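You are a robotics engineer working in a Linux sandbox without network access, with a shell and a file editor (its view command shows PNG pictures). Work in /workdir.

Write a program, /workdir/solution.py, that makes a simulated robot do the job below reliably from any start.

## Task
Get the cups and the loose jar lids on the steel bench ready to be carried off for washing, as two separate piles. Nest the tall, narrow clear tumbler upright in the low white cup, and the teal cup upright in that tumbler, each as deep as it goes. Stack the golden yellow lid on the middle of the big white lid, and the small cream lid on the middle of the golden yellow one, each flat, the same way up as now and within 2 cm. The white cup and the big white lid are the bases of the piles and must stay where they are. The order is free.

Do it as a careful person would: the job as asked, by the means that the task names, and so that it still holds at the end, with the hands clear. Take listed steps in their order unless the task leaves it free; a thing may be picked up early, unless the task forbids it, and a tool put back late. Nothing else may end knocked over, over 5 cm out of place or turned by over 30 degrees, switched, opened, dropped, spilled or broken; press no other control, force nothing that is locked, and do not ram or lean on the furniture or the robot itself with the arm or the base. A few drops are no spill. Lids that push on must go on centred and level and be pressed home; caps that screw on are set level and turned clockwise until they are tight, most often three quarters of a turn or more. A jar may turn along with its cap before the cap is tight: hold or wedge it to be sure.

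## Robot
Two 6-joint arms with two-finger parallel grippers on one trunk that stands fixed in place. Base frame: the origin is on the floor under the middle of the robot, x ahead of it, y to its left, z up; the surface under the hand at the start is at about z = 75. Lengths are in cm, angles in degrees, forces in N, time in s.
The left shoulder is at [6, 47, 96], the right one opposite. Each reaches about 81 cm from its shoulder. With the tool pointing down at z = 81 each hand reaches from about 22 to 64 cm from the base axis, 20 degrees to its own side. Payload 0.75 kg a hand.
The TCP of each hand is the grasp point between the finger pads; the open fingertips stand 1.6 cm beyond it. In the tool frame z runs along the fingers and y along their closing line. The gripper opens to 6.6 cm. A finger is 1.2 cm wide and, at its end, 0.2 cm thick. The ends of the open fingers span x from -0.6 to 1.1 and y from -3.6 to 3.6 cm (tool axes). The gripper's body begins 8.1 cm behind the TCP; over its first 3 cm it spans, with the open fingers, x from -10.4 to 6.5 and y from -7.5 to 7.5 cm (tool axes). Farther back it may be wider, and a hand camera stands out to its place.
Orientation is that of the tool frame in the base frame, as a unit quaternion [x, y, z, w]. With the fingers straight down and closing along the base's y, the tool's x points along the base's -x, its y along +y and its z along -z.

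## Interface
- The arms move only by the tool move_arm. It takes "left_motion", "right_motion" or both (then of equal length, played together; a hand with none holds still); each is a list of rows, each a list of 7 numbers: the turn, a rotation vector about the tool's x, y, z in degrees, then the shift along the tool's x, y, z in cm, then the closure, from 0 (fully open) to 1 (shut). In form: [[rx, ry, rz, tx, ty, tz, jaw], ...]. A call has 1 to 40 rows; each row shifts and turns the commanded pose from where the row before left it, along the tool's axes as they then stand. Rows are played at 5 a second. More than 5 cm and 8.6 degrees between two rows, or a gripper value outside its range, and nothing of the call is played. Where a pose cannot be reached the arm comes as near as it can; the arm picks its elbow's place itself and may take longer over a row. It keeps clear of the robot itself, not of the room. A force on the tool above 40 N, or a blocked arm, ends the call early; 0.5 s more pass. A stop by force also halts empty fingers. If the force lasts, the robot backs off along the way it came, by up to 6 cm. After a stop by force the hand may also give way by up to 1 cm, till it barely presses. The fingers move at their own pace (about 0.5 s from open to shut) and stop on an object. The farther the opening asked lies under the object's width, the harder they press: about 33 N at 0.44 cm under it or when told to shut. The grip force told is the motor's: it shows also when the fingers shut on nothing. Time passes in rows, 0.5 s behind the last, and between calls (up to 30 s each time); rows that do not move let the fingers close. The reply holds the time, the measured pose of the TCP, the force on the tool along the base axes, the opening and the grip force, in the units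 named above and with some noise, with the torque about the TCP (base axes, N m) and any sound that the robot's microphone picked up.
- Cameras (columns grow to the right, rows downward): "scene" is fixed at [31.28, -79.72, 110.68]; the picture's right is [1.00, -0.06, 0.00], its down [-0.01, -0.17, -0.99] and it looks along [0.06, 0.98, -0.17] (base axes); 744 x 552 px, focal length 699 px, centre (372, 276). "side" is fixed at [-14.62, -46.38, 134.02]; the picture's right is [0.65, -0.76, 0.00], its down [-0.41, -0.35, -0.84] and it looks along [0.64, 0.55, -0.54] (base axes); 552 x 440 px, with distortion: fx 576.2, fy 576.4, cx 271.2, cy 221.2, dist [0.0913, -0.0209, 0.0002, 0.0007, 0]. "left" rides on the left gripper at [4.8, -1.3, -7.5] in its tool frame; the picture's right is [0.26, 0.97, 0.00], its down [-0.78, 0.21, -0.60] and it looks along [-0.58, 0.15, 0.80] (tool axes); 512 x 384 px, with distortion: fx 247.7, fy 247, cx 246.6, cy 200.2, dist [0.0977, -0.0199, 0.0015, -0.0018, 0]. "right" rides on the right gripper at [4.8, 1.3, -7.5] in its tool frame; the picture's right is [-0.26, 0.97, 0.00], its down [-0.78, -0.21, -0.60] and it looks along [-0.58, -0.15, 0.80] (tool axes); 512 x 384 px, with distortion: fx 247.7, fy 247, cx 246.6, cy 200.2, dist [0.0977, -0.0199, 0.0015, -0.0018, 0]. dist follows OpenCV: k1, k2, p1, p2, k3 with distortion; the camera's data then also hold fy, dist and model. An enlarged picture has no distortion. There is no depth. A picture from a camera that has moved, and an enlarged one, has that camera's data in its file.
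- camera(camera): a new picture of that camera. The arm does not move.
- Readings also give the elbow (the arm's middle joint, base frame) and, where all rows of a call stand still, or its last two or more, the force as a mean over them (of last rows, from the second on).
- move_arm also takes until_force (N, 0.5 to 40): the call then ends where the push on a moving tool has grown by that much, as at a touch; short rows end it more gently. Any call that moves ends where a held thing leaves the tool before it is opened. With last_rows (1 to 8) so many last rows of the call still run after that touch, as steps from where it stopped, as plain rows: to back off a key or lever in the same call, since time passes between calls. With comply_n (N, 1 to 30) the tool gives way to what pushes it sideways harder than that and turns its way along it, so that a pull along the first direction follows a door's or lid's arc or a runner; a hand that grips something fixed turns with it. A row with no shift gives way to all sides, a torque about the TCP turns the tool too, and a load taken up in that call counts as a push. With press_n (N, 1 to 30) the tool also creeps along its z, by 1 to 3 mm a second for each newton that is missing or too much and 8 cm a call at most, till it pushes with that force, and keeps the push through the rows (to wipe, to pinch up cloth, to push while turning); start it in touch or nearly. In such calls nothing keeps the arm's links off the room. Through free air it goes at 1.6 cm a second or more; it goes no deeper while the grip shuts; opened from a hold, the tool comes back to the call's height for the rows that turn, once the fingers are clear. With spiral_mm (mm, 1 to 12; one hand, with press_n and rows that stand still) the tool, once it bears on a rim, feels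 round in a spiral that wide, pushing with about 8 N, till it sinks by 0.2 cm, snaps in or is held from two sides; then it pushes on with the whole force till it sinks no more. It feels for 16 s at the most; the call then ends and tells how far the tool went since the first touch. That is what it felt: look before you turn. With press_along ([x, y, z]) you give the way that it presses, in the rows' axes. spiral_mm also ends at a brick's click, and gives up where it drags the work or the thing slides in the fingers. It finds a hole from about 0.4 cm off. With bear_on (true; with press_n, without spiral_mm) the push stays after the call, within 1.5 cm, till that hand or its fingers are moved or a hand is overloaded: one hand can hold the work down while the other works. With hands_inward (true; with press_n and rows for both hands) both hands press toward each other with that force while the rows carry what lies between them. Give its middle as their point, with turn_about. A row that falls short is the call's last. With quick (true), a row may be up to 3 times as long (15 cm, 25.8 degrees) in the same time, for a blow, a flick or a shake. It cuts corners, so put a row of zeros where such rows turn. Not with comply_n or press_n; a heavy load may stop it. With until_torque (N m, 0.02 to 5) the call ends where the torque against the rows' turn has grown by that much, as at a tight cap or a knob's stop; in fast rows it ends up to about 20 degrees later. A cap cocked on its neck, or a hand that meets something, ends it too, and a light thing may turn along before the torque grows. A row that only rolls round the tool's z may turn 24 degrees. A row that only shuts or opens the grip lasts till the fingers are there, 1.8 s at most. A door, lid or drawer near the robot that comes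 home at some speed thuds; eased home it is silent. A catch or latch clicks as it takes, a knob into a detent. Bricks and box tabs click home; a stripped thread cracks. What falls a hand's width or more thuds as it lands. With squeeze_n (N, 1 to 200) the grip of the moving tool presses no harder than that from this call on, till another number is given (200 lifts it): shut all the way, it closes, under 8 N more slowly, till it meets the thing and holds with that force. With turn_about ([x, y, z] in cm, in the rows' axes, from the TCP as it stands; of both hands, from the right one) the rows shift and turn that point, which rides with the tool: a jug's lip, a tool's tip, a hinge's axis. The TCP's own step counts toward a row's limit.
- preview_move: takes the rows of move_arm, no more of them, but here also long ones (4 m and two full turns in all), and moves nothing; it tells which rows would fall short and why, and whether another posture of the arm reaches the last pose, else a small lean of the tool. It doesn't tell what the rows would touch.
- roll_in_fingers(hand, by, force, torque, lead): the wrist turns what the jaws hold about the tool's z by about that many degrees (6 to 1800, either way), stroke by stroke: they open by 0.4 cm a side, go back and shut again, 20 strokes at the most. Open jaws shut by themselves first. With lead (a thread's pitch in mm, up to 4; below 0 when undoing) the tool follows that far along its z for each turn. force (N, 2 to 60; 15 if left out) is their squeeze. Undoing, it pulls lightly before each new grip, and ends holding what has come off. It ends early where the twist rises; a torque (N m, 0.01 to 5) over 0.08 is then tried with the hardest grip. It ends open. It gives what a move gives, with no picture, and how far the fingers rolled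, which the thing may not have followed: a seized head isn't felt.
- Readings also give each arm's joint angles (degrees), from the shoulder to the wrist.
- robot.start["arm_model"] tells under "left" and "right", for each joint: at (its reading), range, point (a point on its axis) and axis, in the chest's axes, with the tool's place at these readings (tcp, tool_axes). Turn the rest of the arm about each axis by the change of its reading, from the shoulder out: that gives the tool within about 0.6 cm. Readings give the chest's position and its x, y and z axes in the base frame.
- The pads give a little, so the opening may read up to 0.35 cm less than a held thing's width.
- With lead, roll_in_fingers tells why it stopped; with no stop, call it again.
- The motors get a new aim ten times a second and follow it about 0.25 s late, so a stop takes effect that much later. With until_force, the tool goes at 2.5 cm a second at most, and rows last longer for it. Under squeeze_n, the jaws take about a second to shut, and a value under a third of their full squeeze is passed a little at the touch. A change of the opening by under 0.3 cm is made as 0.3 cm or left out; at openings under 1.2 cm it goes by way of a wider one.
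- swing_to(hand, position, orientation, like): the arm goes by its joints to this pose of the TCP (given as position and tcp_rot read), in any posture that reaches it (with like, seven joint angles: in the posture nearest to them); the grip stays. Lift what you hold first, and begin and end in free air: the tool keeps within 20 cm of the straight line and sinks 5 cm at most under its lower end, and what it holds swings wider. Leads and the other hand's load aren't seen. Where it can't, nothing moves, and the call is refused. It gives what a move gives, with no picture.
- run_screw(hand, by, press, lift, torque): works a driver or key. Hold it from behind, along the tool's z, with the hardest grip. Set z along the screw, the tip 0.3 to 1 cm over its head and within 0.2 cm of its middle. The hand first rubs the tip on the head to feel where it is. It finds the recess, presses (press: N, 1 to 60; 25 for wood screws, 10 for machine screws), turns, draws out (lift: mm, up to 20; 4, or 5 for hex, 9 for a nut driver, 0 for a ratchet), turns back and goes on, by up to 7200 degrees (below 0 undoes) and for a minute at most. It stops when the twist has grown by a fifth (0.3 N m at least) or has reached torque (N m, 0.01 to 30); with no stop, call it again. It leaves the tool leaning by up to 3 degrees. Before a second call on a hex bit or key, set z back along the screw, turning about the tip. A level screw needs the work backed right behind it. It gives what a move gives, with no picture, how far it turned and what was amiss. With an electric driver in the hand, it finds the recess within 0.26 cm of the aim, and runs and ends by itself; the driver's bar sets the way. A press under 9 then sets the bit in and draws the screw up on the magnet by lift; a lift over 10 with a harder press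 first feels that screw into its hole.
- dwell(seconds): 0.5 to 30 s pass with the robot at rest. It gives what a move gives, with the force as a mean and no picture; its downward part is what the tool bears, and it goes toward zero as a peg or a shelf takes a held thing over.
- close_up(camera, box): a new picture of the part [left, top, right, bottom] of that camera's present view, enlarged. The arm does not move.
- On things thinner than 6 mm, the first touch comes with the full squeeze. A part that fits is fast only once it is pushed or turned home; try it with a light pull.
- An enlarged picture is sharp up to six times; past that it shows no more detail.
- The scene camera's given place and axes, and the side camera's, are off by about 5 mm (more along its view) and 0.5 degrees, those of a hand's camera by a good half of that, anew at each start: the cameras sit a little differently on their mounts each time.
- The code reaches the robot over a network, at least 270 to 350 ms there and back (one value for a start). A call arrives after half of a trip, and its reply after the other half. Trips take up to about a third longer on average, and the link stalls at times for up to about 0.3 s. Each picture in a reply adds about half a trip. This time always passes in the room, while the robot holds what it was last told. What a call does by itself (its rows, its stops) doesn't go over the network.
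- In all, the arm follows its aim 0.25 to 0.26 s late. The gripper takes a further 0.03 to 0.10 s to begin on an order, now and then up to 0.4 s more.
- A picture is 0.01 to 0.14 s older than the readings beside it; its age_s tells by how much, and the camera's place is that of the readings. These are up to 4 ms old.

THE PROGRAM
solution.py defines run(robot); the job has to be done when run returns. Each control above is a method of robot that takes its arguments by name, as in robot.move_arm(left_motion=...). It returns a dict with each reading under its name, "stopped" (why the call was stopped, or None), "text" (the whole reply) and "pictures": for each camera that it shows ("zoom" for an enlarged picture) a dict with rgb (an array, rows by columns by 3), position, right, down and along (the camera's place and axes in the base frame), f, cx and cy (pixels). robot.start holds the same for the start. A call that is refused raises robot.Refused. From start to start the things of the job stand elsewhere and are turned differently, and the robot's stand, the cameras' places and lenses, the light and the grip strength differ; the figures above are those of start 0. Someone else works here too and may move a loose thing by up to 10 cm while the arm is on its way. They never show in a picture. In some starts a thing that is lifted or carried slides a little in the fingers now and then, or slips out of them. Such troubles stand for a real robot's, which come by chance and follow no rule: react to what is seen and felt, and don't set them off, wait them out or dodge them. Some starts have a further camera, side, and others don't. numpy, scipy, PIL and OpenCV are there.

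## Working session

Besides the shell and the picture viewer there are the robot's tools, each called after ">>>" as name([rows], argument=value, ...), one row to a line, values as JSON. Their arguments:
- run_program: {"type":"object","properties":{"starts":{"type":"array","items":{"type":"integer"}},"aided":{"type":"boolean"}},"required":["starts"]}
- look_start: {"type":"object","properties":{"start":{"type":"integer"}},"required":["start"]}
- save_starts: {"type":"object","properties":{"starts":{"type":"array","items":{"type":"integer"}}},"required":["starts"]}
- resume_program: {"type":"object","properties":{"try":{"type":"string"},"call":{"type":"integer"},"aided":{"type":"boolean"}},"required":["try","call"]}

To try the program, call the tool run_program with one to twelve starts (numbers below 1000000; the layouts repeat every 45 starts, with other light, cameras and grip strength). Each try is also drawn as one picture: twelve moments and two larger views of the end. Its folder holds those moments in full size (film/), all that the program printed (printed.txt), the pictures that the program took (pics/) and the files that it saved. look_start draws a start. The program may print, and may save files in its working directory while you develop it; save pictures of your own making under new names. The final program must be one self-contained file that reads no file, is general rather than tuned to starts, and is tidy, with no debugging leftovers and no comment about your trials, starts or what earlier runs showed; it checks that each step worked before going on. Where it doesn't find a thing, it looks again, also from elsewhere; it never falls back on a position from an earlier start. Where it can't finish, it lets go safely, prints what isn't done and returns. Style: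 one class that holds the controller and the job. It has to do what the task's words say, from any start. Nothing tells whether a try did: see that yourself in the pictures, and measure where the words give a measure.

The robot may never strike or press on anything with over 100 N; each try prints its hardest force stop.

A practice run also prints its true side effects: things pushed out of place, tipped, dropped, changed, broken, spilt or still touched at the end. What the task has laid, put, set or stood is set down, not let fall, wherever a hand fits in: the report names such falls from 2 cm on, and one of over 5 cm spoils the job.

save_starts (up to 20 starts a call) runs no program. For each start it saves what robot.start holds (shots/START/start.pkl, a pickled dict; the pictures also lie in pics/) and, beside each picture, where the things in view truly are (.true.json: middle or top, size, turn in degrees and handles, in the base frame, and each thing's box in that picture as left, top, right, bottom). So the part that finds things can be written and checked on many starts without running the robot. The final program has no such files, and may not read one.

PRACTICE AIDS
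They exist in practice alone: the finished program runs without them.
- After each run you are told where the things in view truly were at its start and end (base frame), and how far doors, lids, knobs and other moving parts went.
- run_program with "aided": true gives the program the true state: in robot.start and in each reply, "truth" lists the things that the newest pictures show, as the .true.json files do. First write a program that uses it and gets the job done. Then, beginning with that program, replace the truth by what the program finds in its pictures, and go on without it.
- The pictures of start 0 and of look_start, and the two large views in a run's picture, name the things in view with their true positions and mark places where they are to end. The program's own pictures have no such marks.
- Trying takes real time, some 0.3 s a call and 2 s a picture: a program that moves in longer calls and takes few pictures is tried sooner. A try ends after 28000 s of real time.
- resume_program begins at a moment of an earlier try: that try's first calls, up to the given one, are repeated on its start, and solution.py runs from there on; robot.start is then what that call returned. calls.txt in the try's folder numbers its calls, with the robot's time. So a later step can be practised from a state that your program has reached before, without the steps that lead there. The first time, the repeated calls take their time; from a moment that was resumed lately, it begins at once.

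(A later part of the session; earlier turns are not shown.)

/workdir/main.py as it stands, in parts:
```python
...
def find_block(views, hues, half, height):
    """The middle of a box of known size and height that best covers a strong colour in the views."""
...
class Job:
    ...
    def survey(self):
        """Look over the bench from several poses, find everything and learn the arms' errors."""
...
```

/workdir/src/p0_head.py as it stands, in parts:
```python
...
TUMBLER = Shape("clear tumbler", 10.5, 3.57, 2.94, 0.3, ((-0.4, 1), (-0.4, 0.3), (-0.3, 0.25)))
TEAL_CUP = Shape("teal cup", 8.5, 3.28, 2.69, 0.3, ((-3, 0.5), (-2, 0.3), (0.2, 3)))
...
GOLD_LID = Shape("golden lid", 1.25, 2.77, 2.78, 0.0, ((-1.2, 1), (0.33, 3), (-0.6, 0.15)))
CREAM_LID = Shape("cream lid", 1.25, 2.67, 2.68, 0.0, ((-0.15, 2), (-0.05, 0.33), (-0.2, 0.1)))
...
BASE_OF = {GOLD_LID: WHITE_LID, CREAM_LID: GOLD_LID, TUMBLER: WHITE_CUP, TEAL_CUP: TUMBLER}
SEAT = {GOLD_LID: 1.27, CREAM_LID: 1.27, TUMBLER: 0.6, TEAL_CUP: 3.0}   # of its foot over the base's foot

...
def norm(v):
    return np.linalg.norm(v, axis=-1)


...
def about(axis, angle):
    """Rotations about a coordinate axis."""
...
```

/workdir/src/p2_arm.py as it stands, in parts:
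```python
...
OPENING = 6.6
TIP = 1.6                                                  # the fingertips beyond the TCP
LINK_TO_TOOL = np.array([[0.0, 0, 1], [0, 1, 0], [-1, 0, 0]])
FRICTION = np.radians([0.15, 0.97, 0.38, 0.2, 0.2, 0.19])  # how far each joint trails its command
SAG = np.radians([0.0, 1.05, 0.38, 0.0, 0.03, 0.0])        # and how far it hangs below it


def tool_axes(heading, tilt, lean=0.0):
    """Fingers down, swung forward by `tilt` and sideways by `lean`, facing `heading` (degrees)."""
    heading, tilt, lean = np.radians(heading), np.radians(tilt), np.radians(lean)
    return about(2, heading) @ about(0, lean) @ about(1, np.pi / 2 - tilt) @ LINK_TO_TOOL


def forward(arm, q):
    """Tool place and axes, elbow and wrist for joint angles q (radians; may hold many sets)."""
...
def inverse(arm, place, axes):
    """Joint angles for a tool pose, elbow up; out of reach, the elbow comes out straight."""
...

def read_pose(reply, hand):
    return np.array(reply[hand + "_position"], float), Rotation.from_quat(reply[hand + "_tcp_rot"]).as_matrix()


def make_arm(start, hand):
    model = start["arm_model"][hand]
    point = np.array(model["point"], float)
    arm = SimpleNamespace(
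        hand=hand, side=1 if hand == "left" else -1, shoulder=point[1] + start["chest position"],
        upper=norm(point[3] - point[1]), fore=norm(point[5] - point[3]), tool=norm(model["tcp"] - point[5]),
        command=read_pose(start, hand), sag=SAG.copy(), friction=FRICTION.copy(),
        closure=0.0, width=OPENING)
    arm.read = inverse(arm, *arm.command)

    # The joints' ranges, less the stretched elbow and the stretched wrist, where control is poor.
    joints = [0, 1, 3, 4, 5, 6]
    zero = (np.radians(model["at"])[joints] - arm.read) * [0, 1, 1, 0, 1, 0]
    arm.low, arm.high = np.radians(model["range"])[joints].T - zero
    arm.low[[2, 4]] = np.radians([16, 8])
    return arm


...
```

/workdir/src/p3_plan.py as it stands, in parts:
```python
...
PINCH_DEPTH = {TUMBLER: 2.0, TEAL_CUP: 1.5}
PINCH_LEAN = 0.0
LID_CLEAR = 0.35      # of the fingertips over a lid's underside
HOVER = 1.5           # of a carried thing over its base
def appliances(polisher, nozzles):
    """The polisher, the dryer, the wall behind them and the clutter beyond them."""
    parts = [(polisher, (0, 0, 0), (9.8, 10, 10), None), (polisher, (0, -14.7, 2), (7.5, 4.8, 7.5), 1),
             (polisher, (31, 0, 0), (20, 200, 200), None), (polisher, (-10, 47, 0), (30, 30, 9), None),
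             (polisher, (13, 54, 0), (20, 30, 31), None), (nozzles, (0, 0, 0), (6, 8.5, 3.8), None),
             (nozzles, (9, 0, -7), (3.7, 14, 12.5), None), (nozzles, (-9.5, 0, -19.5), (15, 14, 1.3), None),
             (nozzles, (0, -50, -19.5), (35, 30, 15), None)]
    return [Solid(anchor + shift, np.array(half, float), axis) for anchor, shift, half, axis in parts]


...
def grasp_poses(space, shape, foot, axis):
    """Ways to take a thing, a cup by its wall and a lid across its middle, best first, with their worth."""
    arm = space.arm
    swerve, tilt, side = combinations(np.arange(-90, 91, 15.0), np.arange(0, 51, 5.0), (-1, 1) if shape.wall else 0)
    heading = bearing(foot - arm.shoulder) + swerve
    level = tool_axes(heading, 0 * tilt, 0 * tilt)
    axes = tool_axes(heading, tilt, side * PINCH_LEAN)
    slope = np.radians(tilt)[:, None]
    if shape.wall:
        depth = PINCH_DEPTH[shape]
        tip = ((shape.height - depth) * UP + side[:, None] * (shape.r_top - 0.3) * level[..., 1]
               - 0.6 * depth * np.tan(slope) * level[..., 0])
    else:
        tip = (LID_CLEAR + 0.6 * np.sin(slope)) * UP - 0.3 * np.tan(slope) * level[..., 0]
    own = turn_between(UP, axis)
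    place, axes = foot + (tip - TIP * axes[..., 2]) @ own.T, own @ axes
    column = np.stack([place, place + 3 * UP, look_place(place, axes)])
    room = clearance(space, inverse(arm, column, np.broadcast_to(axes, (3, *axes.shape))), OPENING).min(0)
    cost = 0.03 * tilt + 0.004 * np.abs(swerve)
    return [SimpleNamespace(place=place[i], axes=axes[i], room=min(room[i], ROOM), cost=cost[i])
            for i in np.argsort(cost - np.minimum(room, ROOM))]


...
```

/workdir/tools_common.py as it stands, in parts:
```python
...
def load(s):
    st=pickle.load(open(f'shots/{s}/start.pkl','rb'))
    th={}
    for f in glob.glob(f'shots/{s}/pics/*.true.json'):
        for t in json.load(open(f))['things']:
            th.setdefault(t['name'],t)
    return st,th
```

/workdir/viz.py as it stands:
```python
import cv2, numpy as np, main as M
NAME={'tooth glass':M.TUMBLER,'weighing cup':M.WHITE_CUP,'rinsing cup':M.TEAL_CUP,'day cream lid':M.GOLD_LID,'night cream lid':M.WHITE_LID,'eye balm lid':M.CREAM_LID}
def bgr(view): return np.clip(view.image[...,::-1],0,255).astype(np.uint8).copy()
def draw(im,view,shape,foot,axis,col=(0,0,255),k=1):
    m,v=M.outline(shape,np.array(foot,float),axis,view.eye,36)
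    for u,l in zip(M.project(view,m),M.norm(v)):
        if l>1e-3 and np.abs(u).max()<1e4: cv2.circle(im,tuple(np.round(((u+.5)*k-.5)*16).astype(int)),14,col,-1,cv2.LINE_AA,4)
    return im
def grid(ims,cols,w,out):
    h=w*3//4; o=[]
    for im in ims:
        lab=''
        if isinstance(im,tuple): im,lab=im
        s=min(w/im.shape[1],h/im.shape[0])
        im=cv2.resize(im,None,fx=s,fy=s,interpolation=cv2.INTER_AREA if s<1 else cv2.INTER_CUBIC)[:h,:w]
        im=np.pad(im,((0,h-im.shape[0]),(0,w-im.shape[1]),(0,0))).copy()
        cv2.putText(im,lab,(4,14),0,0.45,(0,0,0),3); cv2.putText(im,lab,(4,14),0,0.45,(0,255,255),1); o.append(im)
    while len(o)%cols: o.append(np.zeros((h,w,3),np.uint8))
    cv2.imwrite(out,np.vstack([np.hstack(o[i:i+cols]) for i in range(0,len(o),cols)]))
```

```bash
cd /workdir && ls shots | tr '\n' ' '; python3 - <<'E'
import json,glob
import numpy as np
for s in range(30):
    T={}
    for f in glob.glob(f'shots/{s}/pics/*.true.json')+glob.glob(f'shots/{s}/*.true.json'):
        d=json.load(open(f))
        d=d if isinstance(d,list) else d.get('things',d)
        for t in d: T[t['name']]=t
    print(s,*[f"{k[:8]} {T[k]['centre'][:2]}" for k in ('shoe polisher','shoe dryer','day cream lid','night cream lid','eye balm lid','weighing cup','tooth glass','rinsing cup') if k in T])
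E
```

```text
0 1 10 11 12 13 14 15 16 17 18 19 2 20 21 22 23 24 25 26 27 28 29 3 4 5 6 7 8 9 0 shoe pol [58.0, 19.0] shoe dry [48.5, -42.0] day crea [44.0, 0.0] night cr [32.0, 2.0] eye balm [40.0, 10.0] weighing [36.0, -15.4] tooth gl [50.1, -22.7] rinsing  [58.1, -7.3]
1 shoe pol [63.0, 24.0] shoe dry [53.5, -37.0] day crea [49.0, 5.0] night cr [37.0, 7.0] eye balm [45.0, 15.0] weighing [30.5, -8.4] tooth gl [43.5, -16.0] rinsing  [54.4, -6.8]
2 shoe pol [63.0, 14.0] day crea [49.0, -5.0] night cr [37.0, -3.0] eye balm [45.0, 5.0] weighing [32.7, -18.3] tooth gl [47.8, -20.5] rinsing  [60.6, -21.2]
3 shoe pol [58.0, 19.0] shoe dry [48.5, -42.0] day crea [44.0, 0.0] night cr [32.0, 2.0] eye balm [40.0, 10.0] weighing [30.3, -17.3] tooth gl [51.8, -20.0] rinsing  [44.2, -10.6]
4 shoe pol [58.0, 19.0] shoe dry [48.5, -42.0] day crea [44.0, 0.0] night cr [32.0, 2.0] eye balm [40.0, 10.0] weighing [29.8, -19.7] tooth gl [43.7, -9.0] rinsing  [57.0, -10.9]
5 shoe pol [58.0, 19.0] day crea [44.0, 0.0] night cr [32.0, 2.0] eye balm [40.0, 10.0] weighing [33.3, -18.4] tooth gl [49.8, -21.2] rinsing  [55.6, -10.1]
6 shoe pol [58.0, 19.0] shoe dry [48.5, -42.0] day crea [44.0, 0.0] night cr [32.0, 2.0] eye balm [40.0, 10.0] weighing [33.8, -16.2] tooth gl [51.2, -21.8] rinsing  [47.6, -12.4]
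7 shoe pol [63.0, 24.0] day crea [49.0, 5.0] night cr [37.0, 7.0] eye balm [45.0, 15.0] weighing [30.9, -16.8] tooth gl [62.0, -15.6] rinsing  [62.2, -4.6]
8 shoe pol [63.0, 19.0] day crea [49.0, 0.0] night cr [37.0, 2.0] eye balm [45.0, 10.0] weighing [36.6, -10.1] tooth gl [49.0, -11.3] rinsing  [59.7, -5.0]
9 shoe pol [63.0, 14.0] day crea [49.0, -5.0] night cr [37.0, -3.0] eye balm [45.0, 5.0] weighing [31.7, -18.1] tooth gl [60.5, -21.0] rinsing  [49.9, -18.1]
10 shoe pol [63.0, 19.0] shoe dry [53.5, -42.0] day crea [49.0, 0.0] night cr [37.0, 2.0] eye balm [45.0, 10.0] weighing [30.6, -18.9] tooth gl [49.0, -18.8] rinsing  [61.0, -10.2]
11 shoe pol [63.0, 14.0] day crea [49.0, -5.0] night cr [37.0, -3.0] eye balm [45.0, 5.0] weighing [34.5, -22.7] tooth gl [58.9, -26.6] rinsing  [61.2, -10.0]
12 shoe dry [58.5, -42.0] day crea [54.0, 0.0] night cr [42.0, 2.0] eye balm [50.0, 10.0] weighing [34.4, -11.0] tooth gl [50.0, -14.5] rinsing  [63.8, -16.6]
13 shoe pol [63.0, 19.0] shoe dry [53.5, -42.0] day crea [49.0, 0.0] night cr [37.0, 2.0] eye balm [45.0, 10.0] weighing [32.8, -11.2] tooth gl [52.3, -20.7] rinsing  [64.4, -17.0]
14 shoe pol [63.0, 24.0] day crea [49.0, 5.0] night cr [37.0, 7.0] eye balm [45.0, 15.0] weighing [33.3, -7.3] tooth gl [50.9, -16.7] rinsing  [57.2, 1.6]
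15 shoe pol [58.0, 19.0] shoe dry [48.5, -42.0] day crea [44.0, 0.0] night cr [32.0, 2.0] eye balm [40.0, 10.0] weighing [30.7, -8.0] tooth gl [43.5, -19.9] rinsing  [53.8, -22.2]
16 shoe pol [63.0, 14.0] shoe dry [53.5, -47.0] day crea [49.0, -5.0] night cr [37.0, -3.0] eye balm [45.0, 5.0] weighing [30.1, -20.3] tooth gl [51.0, -25.1] rinsing  [62.3, -19.9]
17 shoe pol [63.0, 14.0] day crea [49.0, -5.0] night cr [37.0, -3.0] eye balm [45.0, 5.0] weighing [33.4, -24.0] tooth gl [53.0, -17.3] rinsing  [64.2, -14.4]
18 shoe pol [58.0, 19.0] shoe dry [48.5, -42.0] day crea [44.0, 0.0] night cr [32.0, 2.0] eye balm [40.0, 10.0] weighing [36.7, -12.1] tooth gl [56.9, -20.4] rinsing  [43.4, -22.9]
19 shoe pol [63.0, 19.0] day crea [49.0, 0.0] night cr [37.0, 2.0] eye balm [45.0, 10.0] weighing [45.2, -13.1] tooth gl [59.1, -22.6] rinsing  [57.9, -5.5]
20 shoe pol [63.0, 24.0] day crea [49.0, 5.0] night cr [37.0, 7.0] eye balm [45.0, 15.0] weighing [32.1, -15.4] tooth gl [54.6, -16.1] rinsing  [51.9, -4.4]
21 shoe pol [58.0, 14.0] shoe dry [48.5, -47.0] day crea [44.0, -5.0] night cr [32.0, -3.0] eye balm [40.0, 5.0] weighing [25.1, -20.4] tooth gl [49.6, -26.4] rinsing  [60.1, -9.5]
22 shoe pol [63.0, 19.0] shoe dry [53.5, -42.0] day crea [49.0, 0.0] night cr [37.0, 2.0] eye balm [45.0, 10.0] weighing [43.8, -11.0] tooth gl [43.7, -22.4] rinsing  [58.0, -15.6]
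23 shoe pol [63.0, 24.0] day crea [49.0, 5.0] night cr [37.0, 7.0] eye balm [45.0, 15.0] weighing [32.5, -8.8] tooth gl [53.9, -16.8] rinsing  [52.5, -2.5]
24 shoe pol [58.0, 19.0] day crea [44.0, 0.0] night cr [32.0, 2.0] eye balm [40.0, 10.0] weighing [30.9, -9.8] tooth gl [49.1, -20.6] rinsing  [43.3, -8.7]
25 shoe pol [58.0, 19.0] shoe dry [48.5, -42.0] day crea [44.0, 0.0] night cr [32.0, 2.0] eye balm [40.0, 10.0] weighing [34.9, -18.3] tooth gl [48.7, -19.8] rinsing  [53.6, -5.7]
26 shoe pol [58.0, 19.0] shoe dry [48.5, -42.0] day crea [44.0, 0.0] night cr [32.0, 2.0] eye balm [40.0, 10.0] weighing [33.5, -17.9] tooth gl [45.5, -14.6] rinsing  [55.5, -19.9]
27 shoe pol [63.0, 19.0] shoe dry [53.5, -42.0] day crea [49.0, 0.0] night cr [37.0, 2.0] eye balm [45.0, 10.0] weighing [31.9, -11.7] tooth gl [47.0, -21.4] rinsing  [45.9, -10.9]
28 shoe pol [63.0, 19.0] day crea [49.0, 0.0] night cr [37.0, 2.0] eye balm [45.0, 10.0] weighing [30.8, -8.0] tooth gl [52.8, -21.7] rinsing  [63.9, -6.1]
29 shoe pol [63.0, 19.0] day crea [49.0, 0.0] night cr [37.0, 2.0] eye balm [45.0, 10.0] weighing [45.6, -11.3] tooth gl [40.3, -22.2] rinsing  [58.3, -10.7]
```

```bash
cd /workdir && cat > t_block2.py <<'E'
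import pickle,glob,sys,time
from viz import *
import main
from main import *
cv2.setNumThreads(1)
np.set_printoptions(precision=1,suppress=True)
D=[]
for f in sorted(glob.glob('runs/00[78]*/survey.pkl')):
    S=pickle.load(open(f,'rb')); views=[SimpleNamespace(**dict(v,image=v['image'].astype(np.float32))) for v in S['views']]
    D.append((f,views,S['feet']['golden lid']-[44,0,75]))
for half,z in(((8.5,8.5,9),85.5),((8.5,8,9),85.5),((8.5,9,9.5),85.5),((9,8.5,9.5),85.2)):
    print(half,z,*[(find_block(v,(-15,14),half,z)-off-[58,19,85])[:2] for f,v,off in D])
for half,z in(((3.5,8,3),94),((4,8,3),94),((3.5,8.5,3),94.5)):
    print(half,z,*[(find_block(v,(18,36),half,z)-off-[57,-42,94.5])[:2] for f,v,off in D])
E
time python3 t_block2.py
```

```text
(8.5, 8.5, 9) 85.5 [0.2 1.4] [0.4 0.7] [0.1 0.6] [0.2 1.1] [0.3 0.7] [0.2 0.7]
(8.5, 8, 9) 85.5 [0.2 0.9] [-0.1  0.7] [0.1 1.1] [-0.3  0.6] [0.3 0.7] [0.2 0.7]
(8.5, 9, 9.5) 85.5 [0.2 1.9] [0.4 1.2] [0.1 0.1] [0.2 1.6] [0.3 1.2] [0.2 0.2]
(9, 8.5, 9.5) 85.2 [1.2 1.4] [0.9 0.7] [0.6 0.6] [0.7 1.1] [0.8 0.7] [1.2 0.7]
(3.5, 8, 3) 94 [-0.8 -0.1] [-0.1 -0.3] [-0.9  0.1] [-1.3 -0.4] [-0.7  0.2] [-0.8  0.2]
(4, 8, 3) 94 [-0.8 -0.1] [-0.1 -0.3] [-0.9 -0.4] [-0.8 -0.4] [-1.2  0.2] [-1.3  0.2]
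(3.5, 8.5, 3) 94.5 [-0.8 -0.1] [-0.1 -0.8] [-0.9 -0.4] [-0.8 -0.4] [-0.7 -0.3] [-0.8 -0.3]
real	0m16.890s
user	0m16.820s
sys	0m0.238s
```

```bash
cd /workdir && for d in runs/007* runs/008*; do echo $d; grep -h "== look" $d/log.txt | grep rel36 | sed -E 's/ \|.*//; s/ == look//; s/err\[[^]]*\]//' | awk '{k=$3 $4; if(k!=p) printf "\n"; p=k; $1="";$2=""; printf "%s ;", $0}' | sed -E 's/ +/ /g; s/yaw [-0-9.]+//g' | cut -c1-260; done; grep -h "TEXT\|STOPPED" runs/00[78]*/log.txt | cut -c1-200 | head
```

```text
runs/007_start0
runs/008_start1

 golden tilt 2.3/2 z75.1  rel36 -9 w5.39 grip[ 0.13 -0.15 1.91] ; golden tilt 2.1/2 z77.2  rel36 -9 w5.37 grip[ 0.14 -0.13 2.01] ;
 cream l tilt 2.6/2 z76.9  rel36 -11 w5.17 grip[ 0.01 -0.02 2. ] ; cream l tilt 0.6/0 z79.0  rel36 -11 w5.17 grip[-0.01 0.05 2.07] ;
 clear t tilt 3.2/3 z75.3  rel36 -3 w0.31 grip[ 0.06 -2.92 10.28] ; clear t tilt 0.4/0 z82.0  rel36 -4 w0.31 grip[-0.02 -2.84 10.31] ;
 teal cu tilt 1.5/2 z77.6  rel36 -1 w0.24 grip[ 1.82 -2.85 7.53] ; teal cu tilt 1.1/1 z88.2  rel36 -2 w0.24 grip[ 1.79 -2.81 7.5 ] ;
runs/008_start15

 golden tilt 2.0/2 z75.4  rel36 -3 w5.34 grip[ 0.25 -0.2 2.1 ] ; golden tilt 1.1/1 z77.5  rel36 -3 w5.34 grip[ 0.24 -0.1 2.18] ;
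 cream l tilt 0.9/0 z76.8  rel36 -12 w5.16 grip[ 0.01 -0.13 1.96] ; cream l tilt 0.1/1 z79.0  rel36 -12 w5.16 grip[-0.01 -0.08 2.05] ;
 clear t tilt 2.5/3 z75.6  rel36 0 w0.22 grip[ 0.42 -2.98 10.31] ; clear t tilt 0.9/1 z82.0  rel36 1 w0.22 grip[ 0.33 -2.77 10.42] ;
 teal cu tilt 1.9/1 z76.7  rel36 9 w0.36 grip[ 0.57 -2.76 8.82] ; teal cu tilt 0.6/1 z87.4  rel36 9 w0.36 grip[ 0.48 -2.69 9.05] ;
runs/008_start2

 golden tilt 2.3/2 z75.5  rel36 16 w5.41 grip[0.31 0.06 1.97] ; golden tilt 1.2/0 z77.4  rel36 15 w5.41 grip[0.34 0.06 1.89] ;
 cream l tilt 1.4/1 z76.1  rel36 8 w5.17 grip[-0.12 -0.01 1.66] ; cream l tilt 0.6/0 z79.0  rel36 8 w5.17 grip[-0.12 -0.02 1.68] ;
 clear t tilt 4.0/4 z75.5  rel36 -0 w0.24 grip[ 0.43 -2.53 10.34] ; clear t tilt 0.3/0 z82.4  rel36 -0 w0.24 grip[ 0.39 -2.55 10.37] ;
 teal cu tilt 3.2/3 z77.5  rel36 -6 w0.33 grip[1.71 2.61 7.63] ; teal cu tilt 0.9/1 z87.9  rel36 -5 w0.33 grip[1.65 2.53 7.63] ;
runs/008_start3

 golden tilt 1.0/1 z75.4  rel36 -3 w5.38 grip[0.09 0.04 1.95] ; golden tilt 0.7/1 z77.2  rel36 -3 w5.38 grip[0.08 0.04 1.98] ;
 cream l tilt 0.2/0 z77.1  rel36 -7 w5.18 grip[-0. 0.04 1.9 ] ; cream l tilt 1.1/1 z78.8  rel36 -8 w5.09 grip[-0.01 0.06 2.41] ;
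 clear t tilt 1.9/2 z75.3  rel36 -1 w0.26 grip[ 0.59 3.15 10.03] ; clear t tilt 0.5/1 z82.1  rel36 -1 w0.26 grip[ 0.57 3.09 10.07] ;
 teal cu tilt 0.8/1 z76.6  rel36 9 w0.38 grip[ 0.37 -2.83 8.38] ; teal cu tilt 0.9/1 z87.9  rel36 10 w0.38 grip[ 0.39 -2.78 8.39] ;
runs/008_start7

 golden tilt 1.5/1 z75.3  rel36 -10 w5.38 grip[-0.04 0.04 2. ] ; golden tilt 0.5/0 z77.4  rel36 -10 w5.38 grip[-0.03 -0. 1.97] ;
 cream l tilt 2.4/1 z76.6  rel36 -5 w5.17 grip[0. 0. 2.05] ; cream l tilt 0.3/1 z78.9  rel36 -5 w5.17 grip[-0.01 -0.01 2.04] ;
 clear t tilt 1.2/1 z75.3  rel36 -2 w0.27 grip[ 3.31 -3.34 9.33] ; clear t tilt 1.5/1 z82.9  rel36 -2 w0.27 grip[ 3.37 -3.29 9.36] ;
 teal cu tilt 0.9/0 z75.0  rel36 -17 w0.0 grip[4.63 2.99 7.15] ; teal cu tilt 0.6/0 z75.0  rel36 -2 w0.0 grip[4.63 2.99 7.15] ;
runs/008_start8

 golden tilt 2.0/1 z75.6  rel36 -6 w5.34 grip[0.33 0.01 1.91] ; golden tilt 0.4/1 z77.4  rel36 -6 w5.34 grip[ 0.28 -0.03 2.01] ;
 cream l tilt 2.1/2 z76.8  rel36 -8 w5.11 grip[ 0.05 -0.07 2.06] ; cream l tilt 0.4/1 z79.1  rel36 -8 w5.11 grip[ 0.04 -0.02 2.11] ;
 clear t tilt 3.4/4 z75.5  rel36 -0 w0.23 grip[ 0.24 2.67 10.41] ; clear t tilt 0.3/0 z82.3  rel36 -0 w0.23 grip[ 0.21 2.61 10.49] ;
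 teal cu tilt 3.6/4 z75.9  rel36 -13 w0.43 grip[3.44 2.5 7.84] ; teal cu tilt 0.9/1 z87.8  rel36 -11 w0.43 grip[3.45 2.44 7.93] ;
```

```bash
cd /workdir && cp -r src src_v1 && python3 - <<'E'
import re
def sub(f,a,b):
    s=open(f).read(); assert s.count(a)==1,(f,a,s.count(a)); open(f,'w').write(s.replace(a,b))
sub('src/p0_head.py','''SEAT = {GOLD_LID: 1.27, CREAM_LID: 1.27, TUMBLER: 0.6, TEAL_CUP: 3.0}   # of its foot over the base's foot''',
'''SEAT = {GOLD_LID: 1.27, CREAM_LID: 1.27, TUMBLER: 0.45, TEAL_CUP: 3.4}   # height of its foot over its base's foot
JAM = {GOLD_LID: 0.0, CREAM_LID: 0.0, TUMBLER: 0.0, TEAL_CUP: 1.0}       # how much higher it may catch in its base''')
sub('src/p2_arm.py','''FRICTION = np.radians([0.15, 0.97, 0.38, 0.2, 0.2, 0.19])  # how far each joint trails its command
SAG = np.radians([0.0, 1.05, 0.38, 0.0, 0.03, 0.0])        # and how far it hangs below it
''','')
sub('src/p2_arm.py','TIP = 1.6                                                  # the','TIP = 1.6   # the')
sub('src/p2_arm.py','''def read_pose(reply, hand):''','''def lag(arm, q, way):
    """How far the soft joints trail their commands at q, by weight and by friction against `way`."""
    _, axes, _, wrist = forward(arm, q)
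    reach = norm((wrist + 8 * axes[:, 2] - arm.shoulder)[:2]) / 50
    weight = np.array([0, 0.43 - 1.84 * reach, -0.33, 0, -0.1, 0])
    friction = np.array([0.14, 0.39 + 0.79 * reach, 0.35, 0.15, 0.21, 0.2])
    return np.radians(weight + way * friction)


def read_pose(reply, hand):''')
sub('src/p2_arm.py','''        command=read_pose(start, hand), sag=SAG.copy(), friction=FRICTION.copy(),
        closure=0.0, width=OPENING)
    arm.read = inverse(arm, *arm.command)
''','''        command=None, trim=np.zeros(3), closure=0.0, width=start[hand + "_width"])
    arm.read = inverse(arm, *read_pose(start, hand))
''')
sub('src/p3_plan.py','''    parts = [(polisher, (0, 0, 0), (9.8, 10, 10), None), (polisher, (0, -14.7, 2), (7.5, 4.8, 7.5), 1),
             (polisher, (31, 0, 0), (20, 200, 200), None), (polisher, (-10, 47, 0), (30, 30, 9), None),
             (polisher, (13, 54, 0), (20, 30, 31), None), (nozzles, (0, 0, 0), (6, 8.5, 3.8), None),
             (nozzles, (9, 0, -7), (3.7, 14, 12.5), None), (nozzles, (-9.5, 0, -19.5), (15, 14, 1.3), None),
             (nozzles, (0, -50, -19.5), (35, 30, 15), None)]
''','''    parts = [(polisher, (-0.2, -0.8, -0.5), (9.8, 10, 10), None), (polisher, (-0.2, -15.5, 1.5), (7.5, 4.8, 7.5), 1),
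             (polisher, (30.8, 0, 0), (20, 200, 200), None), (polisher, (-10, 46, -0.5), (30, 30, 9), None),
             (polisher, (13, 53, 0), (20, 30, 31), None), (nozzles, (0, 0, 0.5), (5.5, 8.5, 3.8), None),
             (nozzles, (7.4, 0, -6.5), (3.7, 14, 12.5), None), (nozzles, (-11.1, 0, -19), (15, 14, 1.3), None),
             (nozzles, (0, -50, -19), (35, 30, 15), None)]
''')
sub('src/p3_plan.py','PINCH_LEAN = 0.0\n','')
sub('src/p3_plan.py','LID_CLEAR = 0.35 ','LID_CLEAR = 0.25 ')
sub('src/p3_plan.py','''    level = tool_axes(heading, 0 * tilt, 0 * tilt)
    axes = tool_axes(heading, tilt, side * PINCH_LEAN)
''','''    level, axes = tool_axes(heading, 0 * tilt), tool_axes(heading, tilt)
''')
sub('src/p2_arm.py','''def tool_axes(heading, tilt, lean=0.0):
    """Fingers down, swung forward by `tilt` and sideways by `lean`, facing `heading` (degrees)."""
    heading, tilt, lean = np.radians(heading), np.radians(tilt), np.radians(lean)
    return about(2, heading) @ about(0, lean) @ about(1, np.pi / 2 - tilt) @ LINK_TO_TOOL
''','''def tool_axes(heading, tilt):
    """Fingers down, swung forward by `tilt`, facing `heading` (degrees)."""
    return about(2, np.radians(heading)) @ about(1, np.radians(90 - tilt)) @ LINK_TO_TOOL
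''')
E
grep -n "STOP\|stopped" -r runs/00[1-6]*/log.txt runs/00[1-6]*/printed.txt 2>/dev/null | head -5; python3 - <<'E'
import pickle,glob
for s in range(30):
    d=pickle.load(open(f'/workdir/shots/{s}/start.pkl','rb'))
    print(s,[round(x) for x in d['left_position']],[round(x) for x in d['right_position']],len(d['pictures']),end=' | ')
E
```

```text
runs/003_start0/printed.txt:2:dict_keys(['stopped', 'text', 't', 'left_position', 'left_tcp_rot', 'left_contact_force', 'left_wrist_torque', 'left_width', 'left_finger_force', 'left_joint angles', 'left_elbow', 'right_position', 'right_tcp_rot', 'right_contact_force', 'right_wrist_torque', 'right_width', 'right_finger_force', 'right_joint angles', 'right_elbow', 'chest position', 'chest axes', 'truth', 'pictures', 'arm_model'])
runs/003_start0/printed.txt:4:taken dict_keys(['stopped', 'text', 'taken', 'truth', 'pictures'])
runs/003_start0/printed.txt:34:chest axes: [[1.0, 0.0, 0.0], [0.0, 1.0, 0.0], [0.0, 0.0, 1.0]] dict_keys(['stopped', 'text', 't', 'left_position', 'left_tcp_rot', 'left_contact_force', 'left_mean force', 'left_wrist_torque', 'left_width', 'left_finger_force', 'left_joint angles', 'left_elbow', 'right_position', 'right_tcp_rot', 'right_contact_force', 'right_mean force', 'right_wrist_torque', 'right_width', 'right_finger_force', 'right_joint angles', 'right_elbow', "right joints allow a turn about the tool's z of", 'chest position', 'chest axes', 'truth', 'pictures']) []
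runs/003_start0/printed.txt:36:right hand would fall short: row 1 (row 1: the arm is stretched; short by 15.7 cm and 0.0 degrees; no clear posture reaches the last pose from here) dict_keys(['stopped', 'text', 'right hand would fall short', 'truth', 'pictures'])
runs/003_start0/printed.txt:57:chest axes: [[1.0, 0.0, 0.0], [0.0, 1.0, 0.0], [0.0, 0.0, 1.0]] dict_keys(['stopped', 'text', 't', 'left_position', 'left_tcp_rot', 'left_contact_force', 'left_mean force', 'left_wrist_torque', 'left_width', 'left_finger_force', 'left_joint angles', 'left_elbow', 'right_position', 'right_tcp_rot', 'right_contact_force', 'right_mean force', 'right_wrist_torque', 'right_width', 'right_finger_force', 'right_joint angles', 'right_elbow', 'chest position', 'chest axes', 'truth', 'pictures'])
0 [28, 6, 110] [33, -26, 110] 4 | 1 [34, 11, 104] [33, -14, 104] 4 | 2 [35, 8, 104] [33, -26, 112] 4 | 3 [35, 8, 104] [40, -28, 104] 4 | 4 [34, 8, 104] [37, -20, 104] 4 | 5 [34, 10, 104] [30, -18, 113] 4 | 6 [29, 3, 104] [34, -24, 104] 4 | 7 [33, 13, 104] [30, -19, 109] 4 | 8 [34, 11, 104] [31, -17, 107] 4 | 9 [28, 7, 107] [34, -25, 111] 4 | 10 [29, 5, 104] [34, -25, 106] 4 | 11 [29, 3, 104] [34, -25, 109] 4 | 12 [27, 10, 106] [35, -23, 104] 4 | 13 [34, 8, 104] [36, -29, 109] 4 | 14 [33, 12, 104] [26, -12, 109] 4 | 15 [35, 7, 104] [34, -25, 110] 4 | 16 [29, 3, 104] [39, -38, 107] 4 | 17 [35, 8, 104] [30, -18, 110] 4 | 18 [29, 5, 109] [35, -23, 106] 4 | 19 [35, 7, 104] [29, -75, 110] 4 | 20 [34, 10, 104] [31, -74, 103] 4 | 21 [29, 3, 104] [35, -32, 111] 4 | 22 [28, 7, 109] [34, -24, 110] 4 | 23 [27, 11, 107] [32, -16, 109] 4 | 24 [28, 9, 107] [30, -18, 110] 4 | 25 [29, 5, 104] [38, -22, 104] 4 | 26 [28, 8, 107] [36, -21, 106] 4 | 27 [35, 7, 104] [38, -22, 104] 4 | 28 [29, 5, 104] [29, -75, 106] 4 | 29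 [34, 9, 104] [30, -18, 109] 4 | 
```

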